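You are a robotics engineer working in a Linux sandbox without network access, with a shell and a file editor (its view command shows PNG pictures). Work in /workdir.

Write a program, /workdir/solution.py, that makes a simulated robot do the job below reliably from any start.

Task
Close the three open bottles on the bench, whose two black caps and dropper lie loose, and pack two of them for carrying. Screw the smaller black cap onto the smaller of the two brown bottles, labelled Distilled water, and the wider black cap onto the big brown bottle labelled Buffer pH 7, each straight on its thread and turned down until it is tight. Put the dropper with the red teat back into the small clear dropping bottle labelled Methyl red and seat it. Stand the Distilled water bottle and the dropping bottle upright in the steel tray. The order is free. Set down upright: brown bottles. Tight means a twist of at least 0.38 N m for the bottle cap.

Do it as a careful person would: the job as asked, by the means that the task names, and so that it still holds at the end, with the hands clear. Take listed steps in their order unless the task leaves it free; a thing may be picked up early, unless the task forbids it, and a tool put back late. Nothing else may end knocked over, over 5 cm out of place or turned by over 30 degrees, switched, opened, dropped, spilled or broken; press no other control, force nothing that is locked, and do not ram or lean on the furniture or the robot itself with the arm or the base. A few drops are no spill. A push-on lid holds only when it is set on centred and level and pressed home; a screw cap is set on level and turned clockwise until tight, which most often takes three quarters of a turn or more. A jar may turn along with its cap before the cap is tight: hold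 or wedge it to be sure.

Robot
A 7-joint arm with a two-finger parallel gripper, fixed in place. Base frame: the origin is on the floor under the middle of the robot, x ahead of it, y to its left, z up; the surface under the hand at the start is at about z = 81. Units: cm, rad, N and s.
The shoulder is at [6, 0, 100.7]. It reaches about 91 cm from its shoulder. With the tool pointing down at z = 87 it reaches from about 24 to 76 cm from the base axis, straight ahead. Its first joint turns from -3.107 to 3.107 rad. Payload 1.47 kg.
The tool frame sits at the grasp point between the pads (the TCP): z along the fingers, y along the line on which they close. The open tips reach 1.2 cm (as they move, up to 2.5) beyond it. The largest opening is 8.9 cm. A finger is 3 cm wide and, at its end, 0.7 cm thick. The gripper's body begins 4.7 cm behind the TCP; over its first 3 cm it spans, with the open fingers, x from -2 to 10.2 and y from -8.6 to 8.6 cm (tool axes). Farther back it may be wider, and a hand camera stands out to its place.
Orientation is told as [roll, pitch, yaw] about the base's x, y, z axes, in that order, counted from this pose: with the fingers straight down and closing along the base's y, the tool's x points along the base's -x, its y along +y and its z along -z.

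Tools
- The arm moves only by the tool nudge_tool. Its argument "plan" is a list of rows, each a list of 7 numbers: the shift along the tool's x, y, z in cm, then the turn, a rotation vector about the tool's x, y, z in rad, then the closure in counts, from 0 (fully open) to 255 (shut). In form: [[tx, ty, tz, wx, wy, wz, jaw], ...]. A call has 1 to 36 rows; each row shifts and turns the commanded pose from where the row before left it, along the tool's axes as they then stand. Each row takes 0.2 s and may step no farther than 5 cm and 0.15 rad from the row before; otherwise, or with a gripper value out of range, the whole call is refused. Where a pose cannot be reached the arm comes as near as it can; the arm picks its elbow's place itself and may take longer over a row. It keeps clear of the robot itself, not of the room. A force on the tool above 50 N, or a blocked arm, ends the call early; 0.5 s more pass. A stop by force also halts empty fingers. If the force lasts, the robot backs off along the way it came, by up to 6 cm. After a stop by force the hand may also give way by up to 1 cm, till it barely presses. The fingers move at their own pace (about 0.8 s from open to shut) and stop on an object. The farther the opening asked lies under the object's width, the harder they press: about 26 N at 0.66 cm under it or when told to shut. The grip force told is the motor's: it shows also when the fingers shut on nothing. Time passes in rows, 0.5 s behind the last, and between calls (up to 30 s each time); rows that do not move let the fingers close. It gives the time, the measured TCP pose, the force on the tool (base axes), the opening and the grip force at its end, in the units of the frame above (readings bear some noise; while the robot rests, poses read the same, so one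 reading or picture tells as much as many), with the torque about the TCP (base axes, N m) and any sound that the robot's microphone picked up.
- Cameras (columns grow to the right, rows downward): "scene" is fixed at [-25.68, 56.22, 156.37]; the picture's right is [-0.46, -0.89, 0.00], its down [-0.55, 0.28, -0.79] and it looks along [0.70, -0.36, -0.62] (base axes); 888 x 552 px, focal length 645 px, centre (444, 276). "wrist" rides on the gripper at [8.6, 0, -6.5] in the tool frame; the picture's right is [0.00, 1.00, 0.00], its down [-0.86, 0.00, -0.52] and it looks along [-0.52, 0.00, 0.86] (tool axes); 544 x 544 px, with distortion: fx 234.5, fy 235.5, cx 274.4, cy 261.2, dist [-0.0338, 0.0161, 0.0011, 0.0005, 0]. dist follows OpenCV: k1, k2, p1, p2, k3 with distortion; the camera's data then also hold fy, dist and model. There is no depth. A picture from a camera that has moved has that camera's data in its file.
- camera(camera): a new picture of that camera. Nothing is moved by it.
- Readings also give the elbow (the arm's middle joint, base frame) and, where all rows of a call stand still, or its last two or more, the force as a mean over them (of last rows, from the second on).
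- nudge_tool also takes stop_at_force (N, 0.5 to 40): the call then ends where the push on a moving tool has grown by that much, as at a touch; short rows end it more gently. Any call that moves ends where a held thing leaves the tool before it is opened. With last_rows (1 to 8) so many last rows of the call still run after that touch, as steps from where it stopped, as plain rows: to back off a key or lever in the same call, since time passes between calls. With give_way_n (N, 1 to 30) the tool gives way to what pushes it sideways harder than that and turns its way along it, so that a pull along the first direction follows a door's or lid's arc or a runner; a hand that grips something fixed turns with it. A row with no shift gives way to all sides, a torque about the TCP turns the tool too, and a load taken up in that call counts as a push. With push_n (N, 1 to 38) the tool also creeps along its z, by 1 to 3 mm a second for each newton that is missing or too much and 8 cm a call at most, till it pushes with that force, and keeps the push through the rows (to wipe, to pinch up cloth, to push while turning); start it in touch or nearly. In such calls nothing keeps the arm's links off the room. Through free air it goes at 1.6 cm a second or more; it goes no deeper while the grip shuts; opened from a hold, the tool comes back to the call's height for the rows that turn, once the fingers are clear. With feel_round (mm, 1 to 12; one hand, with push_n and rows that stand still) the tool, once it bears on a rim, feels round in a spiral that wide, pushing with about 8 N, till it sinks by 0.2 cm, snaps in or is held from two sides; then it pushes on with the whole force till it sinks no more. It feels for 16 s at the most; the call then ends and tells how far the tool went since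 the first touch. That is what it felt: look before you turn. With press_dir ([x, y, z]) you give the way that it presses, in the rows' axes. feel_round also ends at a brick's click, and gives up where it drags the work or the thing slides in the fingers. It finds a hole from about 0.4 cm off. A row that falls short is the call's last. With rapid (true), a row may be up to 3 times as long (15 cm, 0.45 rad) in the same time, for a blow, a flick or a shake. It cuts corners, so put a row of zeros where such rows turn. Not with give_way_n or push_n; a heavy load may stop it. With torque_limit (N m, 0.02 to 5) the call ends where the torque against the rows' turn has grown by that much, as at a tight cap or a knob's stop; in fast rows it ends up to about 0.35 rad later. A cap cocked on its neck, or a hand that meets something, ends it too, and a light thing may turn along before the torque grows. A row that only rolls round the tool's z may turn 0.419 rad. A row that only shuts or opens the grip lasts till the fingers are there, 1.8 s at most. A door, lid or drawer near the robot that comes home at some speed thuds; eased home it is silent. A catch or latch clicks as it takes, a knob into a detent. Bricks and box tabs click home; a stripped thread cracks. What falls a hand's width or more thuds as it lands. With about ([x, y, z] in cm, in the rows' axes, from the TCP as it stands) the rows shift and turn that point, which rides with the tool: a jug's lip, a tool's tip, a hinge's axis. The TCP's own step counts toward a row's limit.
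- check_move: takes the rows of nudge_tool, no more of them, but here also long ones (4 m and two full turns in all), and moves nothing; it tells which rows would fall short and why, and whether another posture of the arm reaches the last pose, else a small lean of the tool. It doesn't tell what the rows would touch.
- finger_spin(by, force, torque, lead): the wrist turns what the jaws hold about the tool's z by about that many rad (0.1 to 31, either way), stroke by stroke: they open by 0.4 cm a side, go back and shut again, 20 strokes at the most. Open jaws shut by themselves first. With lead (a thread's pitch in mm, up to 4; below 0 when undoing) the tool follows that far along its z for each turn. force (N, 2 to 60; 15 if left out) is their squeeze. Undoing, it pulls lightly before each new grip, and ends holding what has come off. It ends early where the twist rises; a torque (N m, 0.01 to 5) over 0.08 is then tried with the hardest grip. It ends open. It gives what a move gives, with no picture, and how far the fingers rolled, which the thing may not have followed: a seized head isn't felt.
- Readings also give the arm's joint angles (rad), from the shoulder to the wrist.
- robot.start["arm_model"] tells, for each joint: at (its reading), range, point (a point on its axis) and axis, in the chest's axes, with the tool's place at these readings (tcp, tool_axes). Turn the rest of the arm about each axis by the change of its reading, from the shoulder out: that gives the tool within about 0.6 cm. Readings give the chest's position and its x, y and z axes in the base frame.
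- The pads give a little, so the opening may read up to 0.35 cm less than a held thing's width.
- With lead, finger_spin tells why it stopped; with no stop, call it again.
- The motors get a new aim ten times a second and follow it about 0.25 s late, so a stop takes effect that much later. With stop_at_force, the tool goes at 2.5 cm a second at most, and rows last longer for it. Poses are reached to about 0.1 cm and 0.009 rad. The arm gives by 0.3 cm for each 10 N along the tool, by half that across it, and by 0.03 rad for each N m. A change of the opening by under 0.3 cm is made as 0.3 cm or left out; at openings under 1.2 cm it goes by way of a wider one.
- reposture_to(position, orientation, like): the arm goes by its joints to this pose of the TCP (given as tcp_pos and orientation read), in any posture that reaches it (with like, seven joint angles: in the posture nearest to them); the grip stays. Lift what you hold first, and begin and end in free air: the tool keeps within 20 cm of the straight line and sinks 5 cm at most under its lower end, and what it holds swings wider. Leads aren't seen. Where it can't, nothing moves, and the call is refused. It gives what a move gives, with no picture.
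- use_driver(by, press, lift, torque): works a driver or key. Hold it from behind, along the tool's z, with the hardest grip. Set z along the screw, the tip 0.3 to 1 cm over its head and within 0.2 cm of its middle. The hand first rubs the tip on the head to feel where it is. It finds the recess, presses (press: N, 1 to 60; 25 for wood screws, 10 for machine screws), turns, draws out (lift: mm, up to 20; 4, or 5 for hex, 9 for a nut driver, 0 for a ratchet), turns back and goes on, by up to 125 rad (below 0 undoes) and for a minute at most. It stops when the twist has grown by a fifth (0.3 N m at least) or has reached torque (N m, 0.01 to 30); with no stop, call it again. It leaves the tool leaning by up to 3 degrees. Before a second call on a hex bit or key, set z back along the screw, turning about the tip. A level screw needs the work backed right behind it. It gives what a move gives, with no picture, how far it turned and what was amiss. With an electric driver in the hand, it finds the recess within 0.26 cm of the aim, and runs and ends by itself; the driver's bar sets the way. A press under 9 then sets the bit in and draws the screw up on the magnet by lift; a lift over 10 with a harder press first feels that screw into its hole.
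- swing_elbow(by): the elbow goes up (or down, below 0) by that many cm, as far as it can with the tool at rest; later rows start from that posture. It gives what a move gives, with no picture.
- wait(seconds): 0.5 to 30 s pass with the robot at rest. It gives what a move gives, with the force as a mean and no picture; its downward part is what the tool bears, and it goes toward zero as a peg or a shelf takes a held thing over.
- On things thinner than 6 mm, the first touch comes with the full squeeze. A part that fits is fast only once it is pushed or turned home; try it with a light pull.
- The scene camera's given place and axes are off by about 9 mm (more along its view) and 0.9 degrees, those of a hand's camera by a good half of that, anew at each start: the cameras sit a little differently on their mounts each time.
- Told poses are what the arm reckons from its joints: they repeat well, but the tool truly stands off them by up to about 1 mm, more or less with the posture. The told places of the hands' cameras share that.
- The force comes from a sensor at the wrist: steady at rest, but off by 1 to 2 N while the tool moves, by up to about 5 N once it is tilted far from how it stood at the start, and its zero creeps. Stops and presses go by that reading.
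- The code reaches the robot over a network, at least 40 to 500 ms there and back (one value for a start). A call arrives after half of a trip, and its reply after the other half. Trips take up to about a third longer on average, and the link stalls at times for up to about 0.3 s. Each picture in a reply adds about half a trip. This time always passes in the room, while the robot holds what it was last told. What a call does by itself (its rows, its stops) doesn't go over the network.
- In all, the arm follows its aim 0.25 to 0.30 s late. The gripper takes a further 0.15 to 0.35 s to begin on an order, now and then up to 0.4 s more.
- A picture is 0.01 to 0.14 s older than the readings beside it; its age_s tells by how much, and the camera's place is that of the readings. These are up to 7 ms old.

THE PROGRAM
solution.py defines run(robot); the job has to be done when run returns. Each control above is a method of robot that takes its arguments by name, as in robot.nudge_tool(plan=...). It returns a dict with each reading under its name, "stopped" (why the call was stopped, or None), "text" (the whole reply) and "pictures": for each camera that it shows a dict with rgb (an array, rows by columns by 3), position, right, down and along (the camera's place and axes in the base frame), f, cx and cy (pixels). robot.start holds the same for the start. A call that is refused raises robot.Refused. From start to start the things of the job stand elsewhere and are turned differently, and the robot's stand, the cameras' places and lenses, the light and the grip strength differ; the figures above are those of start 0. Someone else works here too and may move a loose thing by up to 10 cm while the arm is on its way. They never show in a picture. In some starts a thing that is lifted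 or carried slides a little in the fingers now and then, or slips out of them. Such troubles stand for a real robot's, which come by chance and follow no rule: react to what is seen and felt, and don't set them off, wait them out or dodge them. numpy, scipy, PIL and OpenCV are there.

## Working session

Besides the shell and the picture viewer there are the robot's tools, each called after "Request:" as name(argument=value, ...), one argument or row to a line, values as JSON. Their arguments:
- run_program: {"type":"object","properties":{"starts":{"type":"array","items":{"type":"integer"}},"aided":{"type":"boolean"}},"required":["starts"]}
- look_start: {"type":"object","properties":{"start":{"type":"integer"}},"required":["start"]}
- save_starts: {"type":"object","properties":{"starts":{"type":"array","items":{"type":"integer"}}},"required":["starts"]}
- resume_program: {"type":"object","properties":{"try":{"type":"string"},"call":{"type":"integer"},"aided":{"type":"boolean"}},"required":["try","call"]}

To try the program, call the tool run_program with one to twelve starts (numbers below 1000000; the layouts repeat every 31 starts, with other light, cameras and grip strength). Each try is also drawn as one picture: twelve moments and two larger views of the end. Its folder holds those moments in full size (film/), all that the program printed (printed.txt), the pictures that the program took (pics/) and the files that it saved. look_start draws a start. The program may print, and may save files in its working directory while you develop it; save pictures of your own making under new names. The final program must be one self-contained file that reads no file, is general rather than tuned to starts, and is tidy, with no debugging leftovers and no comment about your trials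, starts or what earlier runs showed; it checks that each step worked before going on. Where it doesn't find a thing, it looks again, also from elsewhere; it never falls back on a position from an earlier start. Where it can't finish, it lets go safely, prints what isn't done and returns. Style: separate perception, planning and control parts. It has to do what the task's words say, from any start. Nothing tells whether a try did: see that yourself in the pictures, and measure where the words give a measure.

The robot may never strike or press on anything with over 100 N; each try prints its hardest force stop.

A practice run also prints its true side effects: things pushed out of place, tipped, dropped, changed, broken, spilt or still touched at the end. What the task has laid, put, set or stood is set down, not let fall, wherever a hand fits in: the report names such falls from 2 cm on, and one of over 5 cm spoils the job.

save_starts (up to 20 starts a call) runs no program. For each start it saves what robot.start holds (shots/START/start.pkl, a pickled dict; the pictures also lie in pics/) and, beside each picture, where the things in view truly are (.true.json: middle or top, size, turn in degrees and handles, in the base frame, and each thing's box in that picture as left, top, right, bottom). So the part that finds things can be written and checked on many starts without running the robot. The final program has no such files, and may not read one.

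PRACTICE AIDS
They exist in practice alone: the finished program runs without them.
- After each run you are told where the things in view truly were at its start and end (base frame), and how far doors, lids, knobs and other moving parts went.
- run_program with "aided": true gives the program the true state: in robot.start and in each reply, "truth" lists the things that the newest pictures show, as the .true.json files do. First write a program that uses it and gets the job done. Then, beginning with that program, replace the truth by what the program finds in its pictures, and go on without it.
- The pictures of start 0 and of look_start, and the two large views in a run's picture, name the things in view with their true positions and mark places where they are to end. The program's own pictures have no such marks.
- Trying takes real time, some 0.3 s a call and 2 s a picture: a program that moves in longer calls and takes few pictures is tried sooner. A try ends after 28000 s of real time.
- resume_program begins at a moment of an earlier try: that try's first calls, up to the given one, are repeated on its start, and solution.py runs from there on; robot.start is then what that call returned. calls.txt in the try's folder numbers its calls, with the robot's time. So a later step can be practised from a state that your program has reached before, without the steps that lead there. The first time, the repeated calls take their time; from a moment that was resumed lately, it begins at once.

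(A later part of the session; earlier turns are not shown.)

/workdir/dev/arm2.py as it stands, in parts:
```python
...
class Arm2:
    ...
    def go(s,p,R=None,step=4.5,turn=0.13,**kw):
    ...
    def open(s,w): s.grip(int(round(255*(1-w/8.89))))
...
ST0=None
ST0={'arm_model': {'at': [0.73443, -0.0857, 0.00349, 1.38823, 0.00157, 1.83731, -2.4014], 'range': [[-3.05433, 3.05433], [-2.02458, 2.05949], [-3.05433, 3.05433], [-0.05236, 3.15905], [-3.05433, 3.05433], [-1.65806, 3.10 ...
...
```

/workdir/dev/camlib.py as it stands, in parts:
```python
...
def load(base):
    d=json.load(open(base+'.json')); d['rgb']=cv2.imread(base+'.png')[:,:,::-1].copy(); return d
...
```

```bash
cd /workdir && ls && ls dev runs && cat dev/base.py dev/kin.py dev/arm2.py dev/camlib.py && cat montage.py
```

```text
dev
montage.py
pics
runs
shots
solution.py
start0
tools_list.py
view
dev:
arm2.py
base.py
camlib.py
kin.py
t1.py

runs:
003_start0
004_start0
005_start0
006_start0
007_start0
008_start0
009_start0
009_start1
009_start2
009_start3
009_start4
009_start5
010_start0
011_start0
012_start0
013_start0
014_start0
015_start0
016_start0
import numpy as np, pickle, time
from scipy.spatial.transform import Rotation as Rot
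R0=np.diag([-1.,1.,-1.])
def rot_of(o): return Rot.from_euler('xyz',o).as_matrix()@R0
def rpy_of(R): return Rot.from_matrix(R@R0).as_euler('xyz')
def down(yaw): return rot_of([0,0,yaw])
class Arm:
    def __init__(s,robot):
        s.r=robot; s.last=robot.start; s.jaw=0 if robot.start['width']>8 else 255
    @property
    def p(s): return np.array(s.last['tcp_pos'],float)
    @property
    def R(s): return rot_of(s.last['orientation'])
    def rows(s,p,R,step=4.5,turn=0.14,jaw=None):
        p0,R0_=s.p,s.R
        w=Rot.from_matrix(R0_.T@R).as_rotvec()
        n=int(max(1,np.ceil(np.linalg.norm(p-p0)/step),np.ceil(np.linalg.norm(w)/turn)))
        out=[]
        for k in range(n):
            Rk=R0_@Rot.from_rotvec(w*k/n).as_matrix()
            out.append([*map(float,Rk.T@(p-p0)/n),*map(float,w/n),s.jaw if jaw is None else jaw])
        return out
    def go(s,p,R=None,step=4.5,turn=0.14,**kw):
        p=np.array(p,float); R=s.R if R is None else R
        rows=s.rows(p,R,step,turn)
        for k in range(0,len(rows),36):
            s.last=s.r.nudge_tool(plan=rows[k:k+36],**kw)
            if s.last['stopped']: break
        return s.last
    def grip(s,jaw):
        s.jaw=jaw; s.last=s.r.nudge_tool(plan=[[0,0,0,0,0,0,jaw]]); return s.last
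    def brief(s,tag=''):
        l=s.last
        print(tag,{k:l.get(k) for k in('t','tcp_pos','orientation','wrist_force','moment','width','finger_force','joint angles','stopped')})
def truth(start):
    T={}
    for t in start['truth'] if isinstance(start['truth'],list) else []:
        pass
    return T
def show(l,tag=''):
    keep=('t','tcp_pos','orientation','wrist_force','moment','width','finger_force')
    extra=[x for x in l['text'].split('\n') if not any(x.startswith(k) for k in keep+('joint','elbow','chest'))]
    print(tag,*[l.get(k) for k in keep],'|',l['stopped'],extra,flush=True)
def tru(robot,names=('bottle','dropper'),cam='scene'):
    r=robot.camera(camera=cam)
    for t in r['truth']:
        if any(n in t['name'] for n in names): print('   T',t['name'],t.get('centre'),t['size'],t['yaw'],t.get('tilt'),t.get('foot_top_z'))
    return r
def show(l,tag=''):
    keep=('t','tcp_pos','orientation','wrist_force','moment','width','finger_force')
    extra=[x[:200] for x in l['text'].split('\n') if not any(x.startswith(k) for k in keep[1:]+('t:','joint','elbow','chest'))]
    print(tag,*[l.get(k) for k in keep],'q7',l['joint angles'][6],'|',extra,flush=True)
def tru(robot,names=('bottle','dropper'),cam='wrist',near=None):
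    r=robot.camera(camera=cam)
    for t in r['truth']:
        if any(n in t['name'] for n in names) and (near is None or np.linalg.norm(np.array(t.get('centre',t.get('top')))[:2]-near[:2])<8): print('   T',t['name'],t.get('centre'),t['size'][0],t['yaw'],t.get('tilt'),t.get('foot_top_z'))
    return r
def _skew(a): return np.array([[0,-a[2],a[1]],[a[2],0,-a[0]],[-a[1],a[0],0]])
class Kin:
    def __init__(s,start):
        m=start['arm_model']; c=np.array(start['chest position'])
        s.q0=np.array(m['at']); s.lim=np.array(m['range']); s.pt=np.array(m['point'])+c
        s.ax=np.array(m['axis']); s.ax/=np.linalg.norm(s.ax,axis=1)[:,None]
        s.tcp=np.array(m['tcp'])+c; u,_,v=np.linalg.svd(np.array(m['tool_axes']).T); s.Rt=u@v
        s.K=[_skew(a) for a in s.ax]; s.K2=[k@k for k in s.K]
    def fk(s,q):
        R=np.eye(3); t=np.zeros(3); P=np.empty((7,3)); A=np.empty((7,3))
        for i,d in enumerate(np.asarray(q)-s.q0):
            P[i]=R@s.pt[i]+t; A[i]=R@s.ax[i]
            R=R@(np.eye(3)+np.sin(d)*s.K[i]+(1-np.cos(d))*s.K2[i]); t=P[i]-R@s.pt[i]
        return R@s.tcp+t,R@s.Rt,P,A
    def ik(s,p,R,q,n=60):
        q=np.array(q,float)
        for _ in range(n):
            pp,RR,P,A=s.fk(q)
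            e=np.r_[p-pp,25*Rot.from_matrix(R@RR.T).as_rotvec()]
            if np.linalg.norm(e)<0.02: return q
            J=np.vstack([np.cross(A,pp-P).T,25*A.T])
            dq=J.T@np.linalg.solve(J@J.T+2*np.eye(6),e)
            q=np.clip(q+dq*min(1,0.4/np.abs(dq).max()),s.lim[:,0],s.lim[:,1])
        return None
def aim(az,tilt,spin=0):
    """tool leaning by tilt toward azimuth az, camera on the az side for spin 0"""
    return Rot.from_euler('z',az).as_matrix()@Rot.from_euler('y',-tilt).as_matrix()@np.diag([1.,-1,-1])@Rot.from_euler('z',spin).as_matrix()
def rz(a): return Rot.from_euler('z',a).as_matrix()
def azim(p): return float(np.arctan2(p[1],p[0]-6))
class Arm2:
    def __init__(s,robot,start=None):
        s.r=robot; s.last=robot.start; s.kin=Kin(start or robot.start)
        s.jaw=255 if robot.start['finger_force']>5 else int(round(255*(1-robot.start['width']/8.89))); s.sync()
    p=property(lambda s:np.array(s.last['tcp_pos'],float))
    R=property(lambda s:rot_of(s.last['orientation']))
    q=property(lambda s:np.array(s.last['joint angles'],float))
    def sync(s): s.ap,s.aR=s.p,s.R
    def line(s,p,R,k,step,turn):
        w=Rot.from_matrix(s.aR.T@R).as_rotvec()
        n=int(max(1,np.ceil(np.linalg.norm(p-s.ap)/step),np.ceil(np.linalg.norm(w+[0,0,2*np.pi*k])/turn)))
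        return [(s.ap+(p-s.ap)*t,s.aR@Rot.from_rotvec(w*t).as_matrix()@rz(2*np.pi*k*t)) for t in np.arange(1,n+1)/n]
    def ok(s,poses):
        q=s.q
        for p,R in poses:
            q=s.kin.ik(p,R,q)
            if q is None or abs(q[6])>3.04: return None
        return q
    def go(s,p,R=None,step=4.5,turn=0.13,**kw):
        p=np.array(p,float); R=s.aR if R is None else R
        for k in (0,1,-1):
            poses=s.line(p,R,k,step,turn); q=s.ok(poses)
            if q is not None: break
        else: raise RuntimeError(f'no path to {p} from {s.q}')
        s.qp=q
        for i in range(0,len(poses),36):
            rows=[]
            for pp,RR in poses[i:i+36]:
                rows.append([*map(float,s.aR.T@(pp-s.ap)),*map(float,Rot.from_matrix(s.aR.T@RR).as_rotvec()),s.jaw]); s.ap,s.aR=pp,RR
            s.last=s.r.nudge_tool(plan=rows,**kw)
            if s.last['stopped'] or 'out of reach' in s.last['text']:
                s.sync()
                if 'stop_at_force' not in kw: show(s.last,'!!')
                break
        return s.last
    def raw(s,rows,**kw):
        s.last=s.r.nudge_tool(plan=[[*map(float,r),s.jaw] for r in rows],**kw); s.sync(); return s.last
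    def open(s,w): s.grip(int(round(255*(1-w/8.89))))
    def grip(s,jaw=255):
        s.jaw=jaw; s.last=s.r.nudge_tool(plan=[[0,0,0,0,0,0,jaw]]); return s.last
ST0=None
ST0={'arm_model': {'at': [0.73443, -0.0857, 0.00349, 1.38823, 0.00157, 1.83731, -2.4014], 'range': [[-3.05433, 3.05433], [-2.02458, 2.05949], [-3.05433, 3.05433], [-0.05236, 3.15905], [-3.05433, 3.05433], [-1.65806, 3.10669], [-3.05433, 3.05433]], 'point': [[6.0, 0.0, 0.0], [6.0, 0.0, 0.0], [4.14, -1.68, 29.19], [8.01, 1.84, 29.64], [30.92, 22.68, 46.19], [30.92, 22.68, 46.19], [36.54, 27.81, 36.51]], 'axis': [[0.0, 0.0, 1.0], [-0.6702, 0.7422, 0.0], [-0.0635, -0.0573, 0.9963], [-0.6728, 0.7399, -0.0003], [0.7133, 0.6487, 0.2651], [-0.6731, 0.7396, 0.0012], [0.0005, 0.0021, -1.0]], 'slides': [False, False, False, False, False, False, False], 'tcp': [36.55, 27.85, 21.53], 'tool_axes': [[-1.0, 0.0019, -0.0005], [0.0019, 1.0, 0.0021], [0.0005, 0.0021, -1.0]]}, 'chest position': [-0.0, -0.0, 100.7]}
def relax(a,pn,F0,M0,n=3):
    for k in range(n):
        F=np.array(a.last['wrist_force'])-F0; M=np.array(a.last['moment'])-M0; F[2]=0; M[2]=0
        R=a.R; d=R.T@(0.02*F); w=R.T@(0.02*M)
        a.raw([[*d,*w]]+[[0]*6]*2,push_n=pn); show(a.last,'  relax')
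import json,cv2,numpy as np
def load(base):
    d=json.load(open(base+'.json')); d['rgb']=cv2.imread(base+'.png')[:,:,::-1].copy(); return d
def proj(d,P):
    R=np.array([d['right'],d['down'],d['along']]); X=(np.asarray(P,float)-d['position'])@R.T
    x,y=X[...,0]/X[...,2],X[...,1]/X[...,2]
    k1,k2,p1,p2,k3=d.get('dist',[0]*5); r=x*x+y*y; f=1+r*(k1+r*(k2+r*k3))
    return np.stack([d['f']*(x*f+2*p1*x*y+p2*(r+2*x*x))+d['cx'],d.get('fy',d['f'])*(y*f+p1*(r+2*y*y)+2*p2*x*y)+d['cy']],-1)
def ortho(d,o,e1,e2,w,h,res):
    a,b=np.meshgrid(np.arange(-w/2,w/2,res),np.arange(-h/2,h/2,res))
    uv=proj(d,np.array(o)+a[...,None]*np.array(e1)+b[...,None]*np.array(e2)).astype(np.float32)
    return cv2.remap(d['rgb'],uv[...,0],uv[...,1],cv2.INTER_CUBIC)
def gam(i,g=0.5): return (255*(i/255.)**g).astype(np.uint8)
def grid(im,res,step=1):
    im=np.ascontiguousarray(im); h,w=im.shape[:2]
    for k in range(-30,31):
        x=int(w/2+k*step/res); y=int(h/2+k*step/res)
        if 0<=x<w: cv2.line(im,(x,0),(x,12),(0,255,0),1); cv2.putText(im,str(k*step),(x-5,28),0,0.45,(0,255,0),1); im[::8,x]=(0,255,0)
        if 0<=y<h: cv2.line(im,(0,y),(12,y),(0,255,0),1); cv2.putText(im,str(k*step),(14,y+4),0,0.45,(0,255,0),1); im[y,::8]=(0,255,0)
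    return im
import sys,cv2,numpy as np
def montage(files,out,cols,scale=1.0,labels=None):
    ims=[cv2.imread(f) if isinstance(f,str) else f for f in files]
    ims=[cv2.resize(i,None,fx=scale,fy=scale,interpolation=cv2.INTER_AREA if scale<1 else cv2.INTER_CUBIC) for i in ims]
    h=max(i.shape[0] for i in ims); w=max(i.shape[1] for i in ims)
    rows=(len(ims)+cols-1)//cols
    M=np.zeros((rows*h,cols*w,3),np.uint8)
    for k,i in enumerate(ims):
        r,c=divmod(k,cols)
        M[r*h:r*h+i.shape[0],c*w:c*w+i.shape[1]]=i
        if labels: cv2.putText(M,str(labels[k]),(c*w+5,r*h+20),0,0.6,(0,255,255),2)
    cv2.imwrite(out,M)
```

```bash
cd /workdir && cat solution.py | tail -80; cat dev/t1.py; cat shots/0/pics/000_scene.true.json | head -c 3000
```

```text
        for i,d in enumerate(np.asarray(q)-s.q0):
            P[i]=R@s.pt[i]+t; A[i]=R@s.ax[i]
            R=R@(np.eye(3)+np.sin(d)*s.K[i]+(1-np.cos(d))*s.K2[i]); t=P[i]-R@s.pt[i]
        return R@s.tcp+t,R@s.Rt,P,A
    def ik(s,p,R,q,n=60):
        q=np.array(q,float)
        for _ in range(n):
            pp,RR,P,A=s.fk(q)
            e=np.r_[p-pp,25*Rot.from_matrix(R@RR.T).as_rotvec()]
            if np.linalg.norm(e)<0.02: return q
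            J=np.vstack([np.cross(A,pp-P).T,25*A.T])
            dq=J.T@np.linalg.solve(J@J.T+2*np.eye(6),e)
            q=np.clip(q+dq*min(1,0.4/np.abs(dq).max()),s.lim[:,0],s.lim[:,1])
        return None
def aim(az,tilt,spin=0):
    """tool leaning by tilt toward azimuth az, camera on the az side for spin 0"""
    return Rot.from_euler('z',az).as_matrix()@Rot.from_euler('y',-tilt).as_matrix()@np.diag([1.,-1,-1])@Rot.from_euler('z',spin).as_matrix()
def rz(a): return Rot.from_euler('z',a).as_matrix()
def azim(p): return float(np.arctan2(p[1],p[0]-6))
class Arm2:
    def __init__(s,robot,start=None):
        s.r=robot; s.last=robot.start; s.kin=Kin(start or robot.start)
        s.jaw=255 if robot.start['finger_force']>5 else int(round(255*(1-robot.start['width']/8.89))); s.sync()
    p=property(lambda s:np.array(s.last['tcp_pos'],float))
    R=property(lambda s:rot_of(s.last['orientation']))
    q=property(lambda s:np.array(s.last['joint angles'],float))
    def sync(s): s.ap,s.aR=s.p,s.R
    def line(s,p,R,k,step,turn):
        w=Rot.from_matrix(s.aR.T@R).as_rotvec()
        n=int(max(1,np.ceil(np.linalg.norm(p-s.ap)/step),np.ceil(np.linalg.norm(w+[0,0,2*np.pi*k])/turn)))
        return [(s.ap+(p-s.ap)*t,s.aR@Rot.from_rotvec(w*t).as_matrix()@rz(2*np.pi*k*t)) for t in np.arange(1,n+1)/n]
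    def ok(s,poses):
        q=s.q
        for p,R in poses:
            q=s.kin.ik(p,R,q)
            if q is None or abs(q[6])>3.04: return None
        return q
    def go(s,p,R=None,step=4.5,turn=0.13,**kw):
        p=np.array(p,float); R=s.aR if R is None else R
        for k in (0,1,-1):
            poses=s.line(p,R,k,step,turn); q=s.ok(poses)
            if q is not None: break
        else: raise RuntimeError(f'no path to {p} from {s.q}')
        s.qp=q
        for i in range(0,len(poses),36):
            rows=[]
            for pp,RR in poses[i:i+36]:
                rows.append([*map(float,s.aR.T@(pp-s.ap)),*map(float,Rot.from_matrix(s.aR.T@RR).as_rotvec()),s.jaw]); s.ap,s.aR=pp,RR
            s.last=s.r.nudge_tool(plan=rows,**kw)
            if s.last['stopped'] or 'out of reach' in s.last['text']:
                s.sync()
                if 'stop_at_force' not in kw: show(s.last,'!!')
                break
        return s.last
    def raw(s,rows,**kw):
        s.last=s.r.nudge_tool(plan=[[*map(float,r),s.jaw] for r in rows],**kw); s.sync(); return s.last
    def open(s,w): s.grip(int(round(255*(1-w/8.89))))
    def grip(s,jaw=255):
        s.jaw=jaw; s.last=s.r.nudge_tool(plan=[[0,0,0,0,0,0,jaw]]); return s.last
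ST0=None
ST0={'arm_model': {'at': [0.73443, -0.0857, 0.00349, 1.38823, 0.00157, 1.83731, -2.4014], 'range': [[-3.05433, 3.05433], [-2.02458, 2.05949], [-3.05433, 3.05433], [-0.05236, 3.15905], [-3.05433, 3.05433], [-1.65806, 3.10669], [-3.05433, 3.05433]], 'point': [[6.0, 0.0, 0.0], [6.0, 0.0, 0.0], [4.14, -1.68, 29.19], [8.01, 1.84, 29.64], [30.92, 22.68, 46.19], [30.92, 22.68, 46.19], [36.54, 27.81, 36.51]], 'axis': [[0.0, 0.0, 1.0], [-0.6702, 0.7422, 0.0], [-0.0635, -0.0573, 0.9963], [-0.6728, 0.7399, -0.0003], [0.7133, 0.6487, 0.2651], [-0.6731, 0.7396, 0.0012], [0.0005, 0.0021, -1.0]], 'slides': [False, False, False, False, False, False, False], 'tcp': [36.55, 27.85, 21.53], 'tool_axes': [[-1.0, 0.0019, -0.0005], [0.0019, 1.0, 0.0021], [0.0005, 0.0021, -1.0]]}, 'chest position': [-0.0, -0.0, 100.7]}
def relax(a,pn,F0,M0,n=3):
    for k in range(n):
        F=np.array(a.last['wrist_force'])-F0; M=np.array(a.last['moment'])-M0; F[2]=0; M[2]=0
        R=a.R; d=R.T@(0.02*F); w=R.T@(0.02*M)
        a.raw([[*d,*w]]+[[0]*6]*2,push_n=pn); show(a.last,'  relax')
def run(robot):
    a=Arm2(robot,ST0); R=a.R
    def st(tag):
        r=robot.camera(camera='wrist'); T=[t for t in r['truth'] if 'centre' in t and np.hypot(t['centre'][0]-49.4,t['centre'][1]-4.8)<3]
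        ex=[x[:110] for x in a.last['text'].split('\n')[13:] if not x.startswith(('mean','stopped in'))]
        print(tag,a.last['t'],a.last['tcp_pos'],a.last['wrist_force'],[(t['centre'],t['tilt']) for t in T],ex,(a.last['stopped'] or '')[:150] if tag=='feel' else ''); return np.array(T[0]['centre'])
    c=st('0')
    for off in ([0.15,0,0],[0,0.2,0],[0.3,0,0],[0,-0.35,0]):
        p=c+R@off; print(off)
        a.go([p[0],p[1],103.8],R); a.go([p[0],p[1],100.5],step=0.15,stop_at_force=4); st('touch')
        a.raw([[0]*6]*5,push_n=9); st('push')
        if a.p[2]>102:
            a.raw([[0]*6]*5,push_n=9,feel_round=5); st('feel')
        a.raw([[0,0,-0.5,0,0,0]]*8); c=st('up')
exec(open('dev/base.py').read()); exec(open('dev/kin.py').read())
import json
st=pickle.load(open('shots/0/start.pkl','rb')); k=Kin(st)
np.set_printoptions(precision=2,suppress=True,linewidth=150)
p,R,P,A=k.fk([0.667, 0.632, 0.166, 1.445, -0.108, 1.07, -2.295]); print(p,rpy_of(R))
p,R,P,A=k.fk([0,0,0,0,0,0,0]); print(p,R,P,A,sep='\n')
for tilt in (0,0.2,0.4,0.6,0.8,1.0,1.57):
  out=[]
  for z in (83.5,88,92,101,104,106,108,112,120):
    rs=[r for r in np.arange(15,95,1.) if k.ik(np.array([6+r,0,z]),aim(0,tilt),[0,0.3,0,1.4,0,1.1-tilt,0]) is not None]
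    out.append((z,rs[0],rs[-1]))
  print(tilt,[tuple(map(float,o)) for o in out])
s2=2**-.5
for s in range(31):
    T={}
    for c in ('scene','wrist'):
        for t in json.load(open(f'shots/{s}/pics/000_{c}.true.json'))['things']:
            T[t['name']+str(t['size'][0])]=np.array(t.get('centre',t.get('top')))[:2]
    tr=T['steel tray17.0']; uv=lambda p:np.array([p[1]-p[0],p[0]+p[1]])*s2
    f=lambda n:'%6.1f %6.1f r%3.0f'%(*uv(T[n]-tr),np.linalg.norm(T[n]-[6,0]))
    print('%2d tray u,v %5.1f %5.1f r%3.0f | small %s | big %s | drop %s'%(s,*uv(tr),np.linalg.norm(tr-[6,0]),f('reagent bottle8.0'),f('reagent bottle10.0'),f('dropping bottle5.1')))
{"time_s": 0.0, "things": [{"name": "reagent bottle", "centre": [49.4, 4.8, 90.6], "size": [8.0, 8.0, 19.2], "yaw": -28.0, "tilt": 0, "foot_top_z": [81.0, 100.2], "box": [481, 217, 530, 323]}, {"name": "reagent bottle", "centre": [25.7, 57.9, 92.3], "size": [10.0, 10.0, 22.7], "yaw": -21.0, "tilt": 0, "foot_top_z": [81.0, 103.7], "box": [167, 412, 281, 552]}, {"name": "dropping bottle", "centre": [65.5, 16.4, 85.2], "size": [5.1, 5.1, 8.4], "yaw": -77.0, "tilt": 0, "foot_top_z": [81.0, 89.4], "box": [393, 242, 421, 288]}, {"name": "steel tray", "top": [50.2, 44.6, 81.3], "size": [17.0, 11.0], "yaw": -45.0}, {"name": "dropper", "centre": [30.8, 30.8, 82.1], "size": [2.2, 2.2, 11.1], "yaw": -45.0, "tilt": 90, "foot_top_z": [81.0, 83.2], "box": [382, 421, 453, 443]}, {"name": "bottle cap", "centre": [53.0, 41.7, 82.7], "size": [3.4, 3.4, 2.7], "yaw": -45.0, "tilt": 0, "foot_top_z": [81.4, 84.1], "box": [287, 344, 310, 370]}]}
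```

View /workdir/start0/pics/000_scene.png

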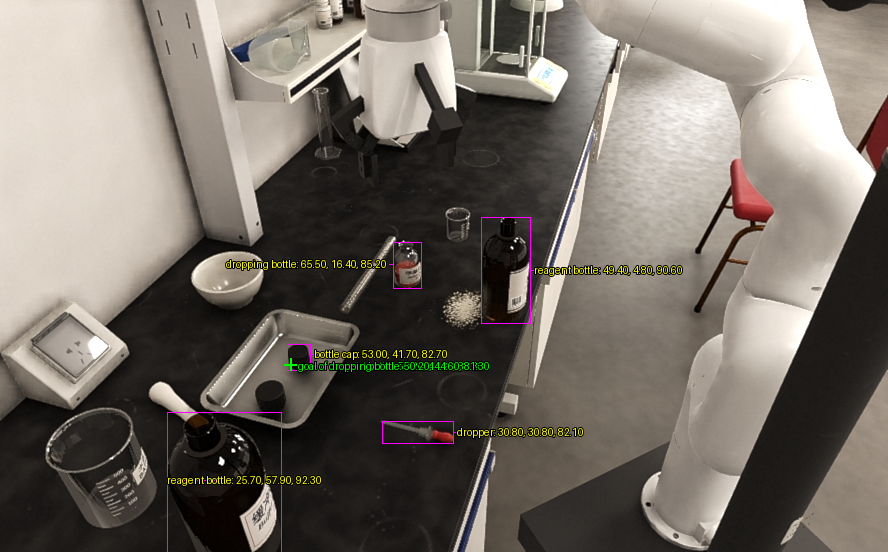

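View /workdir/start0/pics/000_wrist.png

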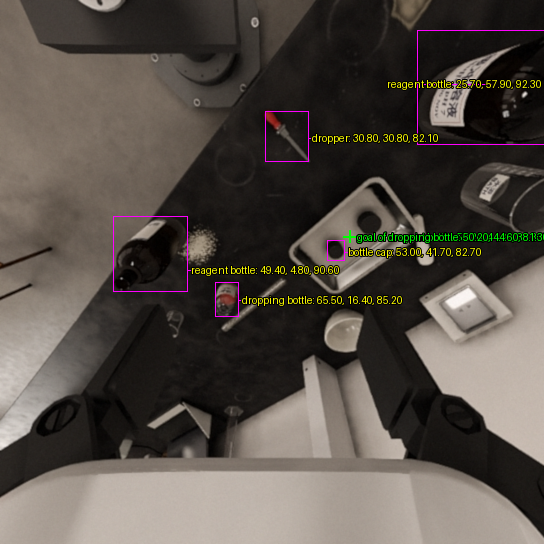

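```bash
cd /workdir && cat dev/base.py dev/kin.py dev/arm2.py > solution.py && cat >> solution.py <<'EOF'
def run(robot):
    a=Arm2(robot,ST0); R=a.R
    def tr():
        r=robot.camera(camera='wrist'); T=[t for t in r['truth'] if 'centre' in t and np.hypot(t['centre'][0]-49.4,t['centre'][1]-4.8)<3]
        print([(t['centre'],t['tilt']) for t in T],a.last['tcp_pos'],a.last['orientation'])
    tr()
    c=np.array([49.4,4.8,0])
    for dy in np.arange(-0.21,0.22,0.07):
        row=[]
        for dx in np.arange(-0.21,0.22,0.07):
            p=c+[dx,dy,0]
            a.go([p[0],p[1],103.5],R); F0=np.array(a.last['wrist_force']); q=a.p
            a.go([p[0],p[1],102.5],step=0.1,stop_at_force=1.5)
            row.append('%5.2f,%5.2f:%6.2f'%(q[0]-c[0],q[1]-c[1],a.p[2]))
            a.go([p[0],p[1],103.5],R)
        print(' | '.join(row))
    tr()
EOF
grep -n "" runs/005_start0/calls.txt | sed -n 1,22p | cut -c1-160
```

```text
1:1 1.8 s nudge_tool
2:2 3.2 s nudge_tool
3:3 5.4 s nudge_tool
4:4 6.5 s nudge_tool
5:5 7.3 s nudge_tool
6:6 8.1 s nudge_tool
7:7 8.9 s nudge_tool
8:8 9.7 s nudge_tool
9:9 10.6 s nudge_tool
10:10 12.0 s nudge_tool
11:11 13.9 s nudge_tool
12:12 15.1 s nudge_tool
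13:13 15.2 s camera
14:14 17.0 s nudge_tool
15:15 18.8 s nudge_tool
16:16 20.2 s nudge_tool
17:17 21.0 s nudge_tool
18:18 21.1 s camera
19:19 24.4 s nudge_tool
20:20 24.5 s camera
21:21 27.2 s nudge_tool
22:22 27.2 s camera
```

Request:
resume_program(
  try="005_start0",
  call=18,
  aided=true,
)

```text
start 0: the program ran to its end; ended at 205 s after 149 calls; force stops 0; side effects: distilled water/cap is still touched; picture: runs/017_start0/film.png
truly, at the start (base frame, cm): reagent bottle middle [49.4, 4.8, 90.6], turned -28.0 degrees; reagent bottle middle [25.7, 57.9, 92.3], turned -21.0 degrees; dropping bottle middle [65.5, 16.4, 85.2], turned -77.0 degrees; steel tray top [50.2, 44.6, 81.3], turned -45.0 degrees; dropper middle [30.8, 30.8, 82.1], turned -45.0 degrees; bottle cap middle [53.0, 41.7, 82.7], turned -45.0 degrees
truly, at the end (base frame, cm): reagent bottle middle [49.4, 4.8, 90.6], turned -28.0 degrees; reagent bottle middle [25.7, 57.9, 92.3], turned -21.0 degrees; dropping bottle middle [65.5, 16.4, 85.2], turned -77.0 degrees; steel tray top [50.2, 44.6, 81.3], turned -45.0 degrees; bottle cap middle [49.5, 5.0, 102.1], turned -15.0 degrees; weighing beaker middle [74.2, 0.7, 84.0], turned -75.0 degrees; comparison tube middle [70.0, 22.3, 82.1], turned -135.0 degrees; dropper middle [30.8, 30.8, 82.1], turned -45.0 degrees; steel tray middle [50.2, 44.6, 83.1], turned -45.0 degrees
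[([49.4, 4.8, 90.6], 0), ([49.3, 4.9, 102.5], 1)] [49.38, 4.86, 103.99] [-0.005, 0.001, -0.338]
-0.18,-0.24:103.01 | -0.20,-0.25:103.01 | -0.10,-0.18:102.99 | -0.04,-0.21:103.00 |  0.02,-0.24:102.99 |  0.14,-0.26:102.99 |  0.27,-0.24:102.97
-0.23,-0.12:103.00 | -0.13,-0.17:103.02 | -0.12,-0.14:102.99 |  0.02,-0.10:103.00 |  0.08,-0.10:102.51 |  0.16,-0.12:102.98 |  0.13,-0.13:103.00
-0.19,-0.06:103.01 | -0.20,-0.07:102.99 | -0.09,-0.11:103.01 |  0.02,-0.12:102.52 |  0.16,-0.07:102.44 |  0.11,-0.09:102.50 |  0.28,-0.07:102.98
-0.20, 0.03:103.01 | -0.10,-0.04:103.02 | -0.12, 0.01:103.02 |  0.05, 0.05:102.47 |  0.00,-0.02:102.52 |  0.23, 0.03:102.97 |  0.22, 0.06:103.00
-0.28, 0.06:103.02 | -0.17, 0.02:102.99 | -0.09, 0.11:103.01 |  0.00, 0.05:103.01 |  0.04, 0.08:103.00 |  0.13, 0.05:102.98 |  0.25, 0.00:102.98
-0.22, 0.13:102.99 | -0.17, 0.23:102.98 | -0.12, 0.07:103.01 | -0.06, 0.13:103.01 |  0.05, 0.08:103.00 |  0.10, 0.15:103.00 |  0.21, 0.25:102.99
-0.19, 0.24:103.02 | -0.22, 0.23:103.01 | -0.02, 0.23:103.02 | -0.07, 0.19:102.98 |  0.01, 0.20:103.00 |  0.04, 0.19:103.00 |  0.29, 0.27:102.99
[([49.4, 4.8, 90.6], 0), ([49.5, 5.0, 102.1], 1)] [49.54, 5.03, 103.54] [-0.005, -0.003, -0.332]
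```

```bash
cd /workdir && python dev/t1.py | tail -31; python - <<'EOF'
import pickle,numpy as np
for s in range(0,31,3):
    d=pickle.load(open(f'shots/{s}/start.pkl','rb'))
    print(s,d['chest position'],d['tcp_pos'],d['orientation'],d['joint angles'],d['pictures']['wrist']['f'],d['pictures']['wrist']['rgb'].shape)
print(d.keys()); print(d['text'])
EOF
```

```text
 0 tray u,v  -4.0  67.0 r 63 | small  -27.6  -28.7 r 44 | big   26.7   -7.9 r 61 | drop  -30.8   -9.1 r 62
 1 tray u,v   6.0  72.1 r 69 | small  -31.6  -28.2 r 45 | big   24.8  -14.8 r 64 | drop   -3.6  -22.7 r 46
 2 tray u,v   6.1  72.0 r 69 | small   -4.2  -17.3 r 51 | big   32.0   -6.1 r 75 | drop  -24.7  -12.7 r 57
 3 tray u,v  -4.0  72.0 r 68 | small  -21.1  -29.6 r 43 | big   18.5  -18.4 r 53 | drop  -22.2    6.4 r 77
 4 tray u,v   6.0  72.1 r 69 | small  -20.7  -28.5 r 41 | big   32.1  -11.6 r 70 | drop  -15.9    8.3 r 76
 5 tray u,v   1.1  67.0 r 63 | small   -9.6  -27.7 r 35 | big   33.4  -15.0 r 61 | drop  -30.3  -29.9 r 41
 6 tray u,v  -4.0  67.0 r 63 | small  -11.5  -26.1 r 38 | big   25.6  -25.0 r 46 | drop  -40.8  -21.8 r 58
 7 tray u,v   1.1  67.0 r 63 | small  -31.3  -22.9 r 48 | big   22.0  -17.6 r 53 | drop   -8.8  -31.1 r 32
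 8 tray u,v   6.1  72.0 r 69 | small  -23.3  -29.8 r 40 | big   21.8  -27.7 r 51 | drop   -9.3  -30.0 r 38
 9 tray u,v  -4.0  62.0 r 58 | small  -33.2   -9.8 r 58 | big   23.5  -21.6 r 43 | drop   -2.8  -15.8 r 42
10 tray u,v   1.1  62.0 r 58 | small  -23.8  -25.7 r 37 | big   20.6   -7.9 r 56 | drop  -34.4  -10.3 r 56
11 tray u,v   6.0  67.0 r 64 | small  -20.1  -28.6 r 36 | big   22.4   -5.4 r 66 | drop   -8.7  -23.5 r 39
12 tray u,v   6.0  67.0 r 64 | small   -8.3  -24.9 r 38 | big   20.4  -28.4 r 46 | drop  -25.7  -11.6 r 53
13 tray u,v   6.0  62.0 r 59 | small  -10.3  -28.5 r 29 | big   27.0  -13.7 r 58 | drop  -25.8    6.4 r 66
14 tray u,v   6.0  62.0 r 59 | small   -5.6  -26.9 r 31 | big   33.0   -6.6 r 67 | drop  -24.5    8.5 r 68
15 tray u,v   1.1  67.0 r 63 | small  -23.4  -21.8 r 45 | big   25.6  -24.5 r 49 | drop  -40.7  -28.3 r 49
16 tray u,v   1.0  67.0 r 63 | small  -27.9  -23.5 r 45 | big   26.7   -8.8 r 63 | drop  -30.3  -12.2 r 56
17 tray u,v   1.1  67.0 r 63 | small  -18.4  -27.6 r 37 | big   25.6  -18.4 r 54 | drop  -22.6  -15.3 r 50
18 tray u,v   1.1  62.0 r 58 | small  -26.7  -28.5 r 36 | big   22.6  -28.4 r 41 | drop  -16.1  -27.8 r 32
19 tray u,v   6.0  67.0 r 64 | small  -21.8   -9.6 r 54 | big   31.6  -20.4 r 60 | drop  -14.3  -31.1 r 32
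20 tray u,v   1.1  67.0 r 63 | small   -4.7  -21.5 r 41 | big   22.8  -16.3 r 54 | drop  -27.6  -13.4 r 54
21 tray u,v  -4.0  67.0 r 63 | small   13.3  -14.8 r 50 | big   35.6  -17.5 r 58 | drop  -16.1  -25.2 r 41
22 tray u,v   1.1  62.0 r 58 | small  -17.9  -23.4 r 37 | big   26.3  -28.7 r 43 | drop  -18.0  -14.4 r 45
23 tray u,v   1.0  72.0 r 68 | small  -10.3  -15.6 r 52 | big   22.6   -4.2 r 69 | drop  -19.0    8.2 r 77
24 tray u,v   6.0  72.1 r 69 | small  -24.8  -20.9 r 49 | big   28.2  -16.8 r 64 | drop  -15.8  -28.6 r 40
25 tray u,v   1.0  72.0 r 68 | small   -7.4  -18.3 r 49 | big   26.7  -22.6 r 55 | drop  -17.9  -14.1 r 55
26 tray u,v   6.0  62.0 r 59 | small   -9.1  -16.1 r 42 | big   25.7  -11.8 r 58 | drop  -33.9  -24.6 r 41
27 tray u,v   1.1  67.0 r 63 | small  -16.6  -23.5 r 41 | big   17.5  -19.3 r 49 | drop  -26.9    7.7 r 74
28 tray u,v  -4.0  62.0 r 58 | small  -23.0  -26.7 r 39 | big   33.9  -28.4 r 45 | drop  -35.9  -18.8 r 53
29 tray u,v   6.0  62.0 r 59 | small   -4.2  -20.7 r 38 | big   24.9  -28.0 r 46 | drop  -39.5  -16.5 r 51
30 tray u,v   1.1  67.0 r 63 | small  -27.4  -21.8 r 46 | big   36.7  -18.9 r 61 | drop    0.1  -12.4 r 51
0 [-0.0, -0.0, 100.7] [36.54, 27.85, 122.23] [0.002, 0.0, -0.002] [0.735, -0.086, 0.003, 1.388, 0.002, 1.838, -2.402] 234.5 (544, 544, 3)
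3 [0.0, 0.01, 100.7] [39.26, 24.43, 122.78] [0.0, 0.0, 0.002] [0.78, -0.077, -0.134, 1.358, -0.01, 1.859, -2.499] 234.5 (544, 544, 3)
6 [0.0, -0.01, 100.7] [12.96, 41.24, 120.61] [-0.002, 0.0, 0.002] [1.395, -0.094, 0.009, 1.447, 0.0, 1.791, -1.74] 234.5 (544, 544, 3)
9 [-0.0, 0.0, 100.71] [41.89, 8.44, 118.77] [0.0, 0.0, 0.0] [1.386, -0.487, -0.782, 1.679, -0.346, 1.808, -2.56] 234.5 (544, 544, 3)
12 [-0.01, 0.01, 100.72] [7.34, 36.37, 124.39] [0.0, 0.004, -0.004] [1.508, -0.209, 0.017, 1.445, 0.007, 1.908, -1.609] 234.5 (544, 544, 3)
15 [-0.02, -0.02, 100.69] [31.79, 4.23, 122.23] [0.0, 0.0, 0.002] [1.271, -0.752, -0.501, 1.768, -0.375, 2.032, -2.426] 234.5 (544, 544, 3)
18 [-0.0, 0.01, 100.7] [20.76, 31.16, 127.81] [0.0, 0.0, 0.0] [1.059, -0.194, 0.054, 1.309, 0.01, 2.026, -2.025] 234.5 (544, 544, 3)
21 [0.03, -0.01, 100.7] [38.75, 25.29, 122.91] [-0.002, 0.0, 0.001] [0.689, -0.066, -0.03, 1.346, -0.003, 1.866, -2.484] 234.5 (544, 544, 3)
24 [-0.01, -0.02, 100.7] [25.72, 38.48, 120.15] [0.0, -0.001, 0.001] [1.059, -0.052, 0.037, 1.417, 0.002, 1.777, -2.047] 234.5 (544, 544, 3)
27 [-0.0, -0.0, 100.7] [41.04, 22.66, 119.27] [-0.002, 0.002, -0.002] [0.576, -0.119, -0.002, 1.515, 0.0, 1.747, -2.567] 234.5 (544, 544, 3)
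30 [-0.01, 0.01, 100.72] [38.73, 5.78, 117.42] [-0.002, 0.0, 0.0] [1.267, -0.625, -0.663, 1.827, -0.38, 1.815, -2.536] 234.5 (544, 544, 3)
dict_keys(['stopped', 'text', 't', 'tcp_pos', 'orientation', 'wrist_force', 'moment', 'width', 'finger_force', 'joint angles', 'elbow', 'chest position', 'chest axes', 'pictures', 'arm_model'])
t: 0.0
tcp_pos: [38.73, 5.78, 117.42]
orientation: [-0.002, 0.0, 0.0]
wrist_force: [0.0, 0.0, 0.0]
moment: [0.0, 0.0, 0.0]
width: 8.87
finger_force: 0.0
joint angles: [1.267, -0.625, -0.663, 1.827, -0.38, 1.815, -2.536]
elbow: [4.99, -14.11, 126.9]
chest position: [-0.01, 0.01, 100.72]
chest axes: [[1.0, 0.0004, 0.0], [-0.0004, 1.0, 0.0], [0.0, 0.0, 1.0]]
```

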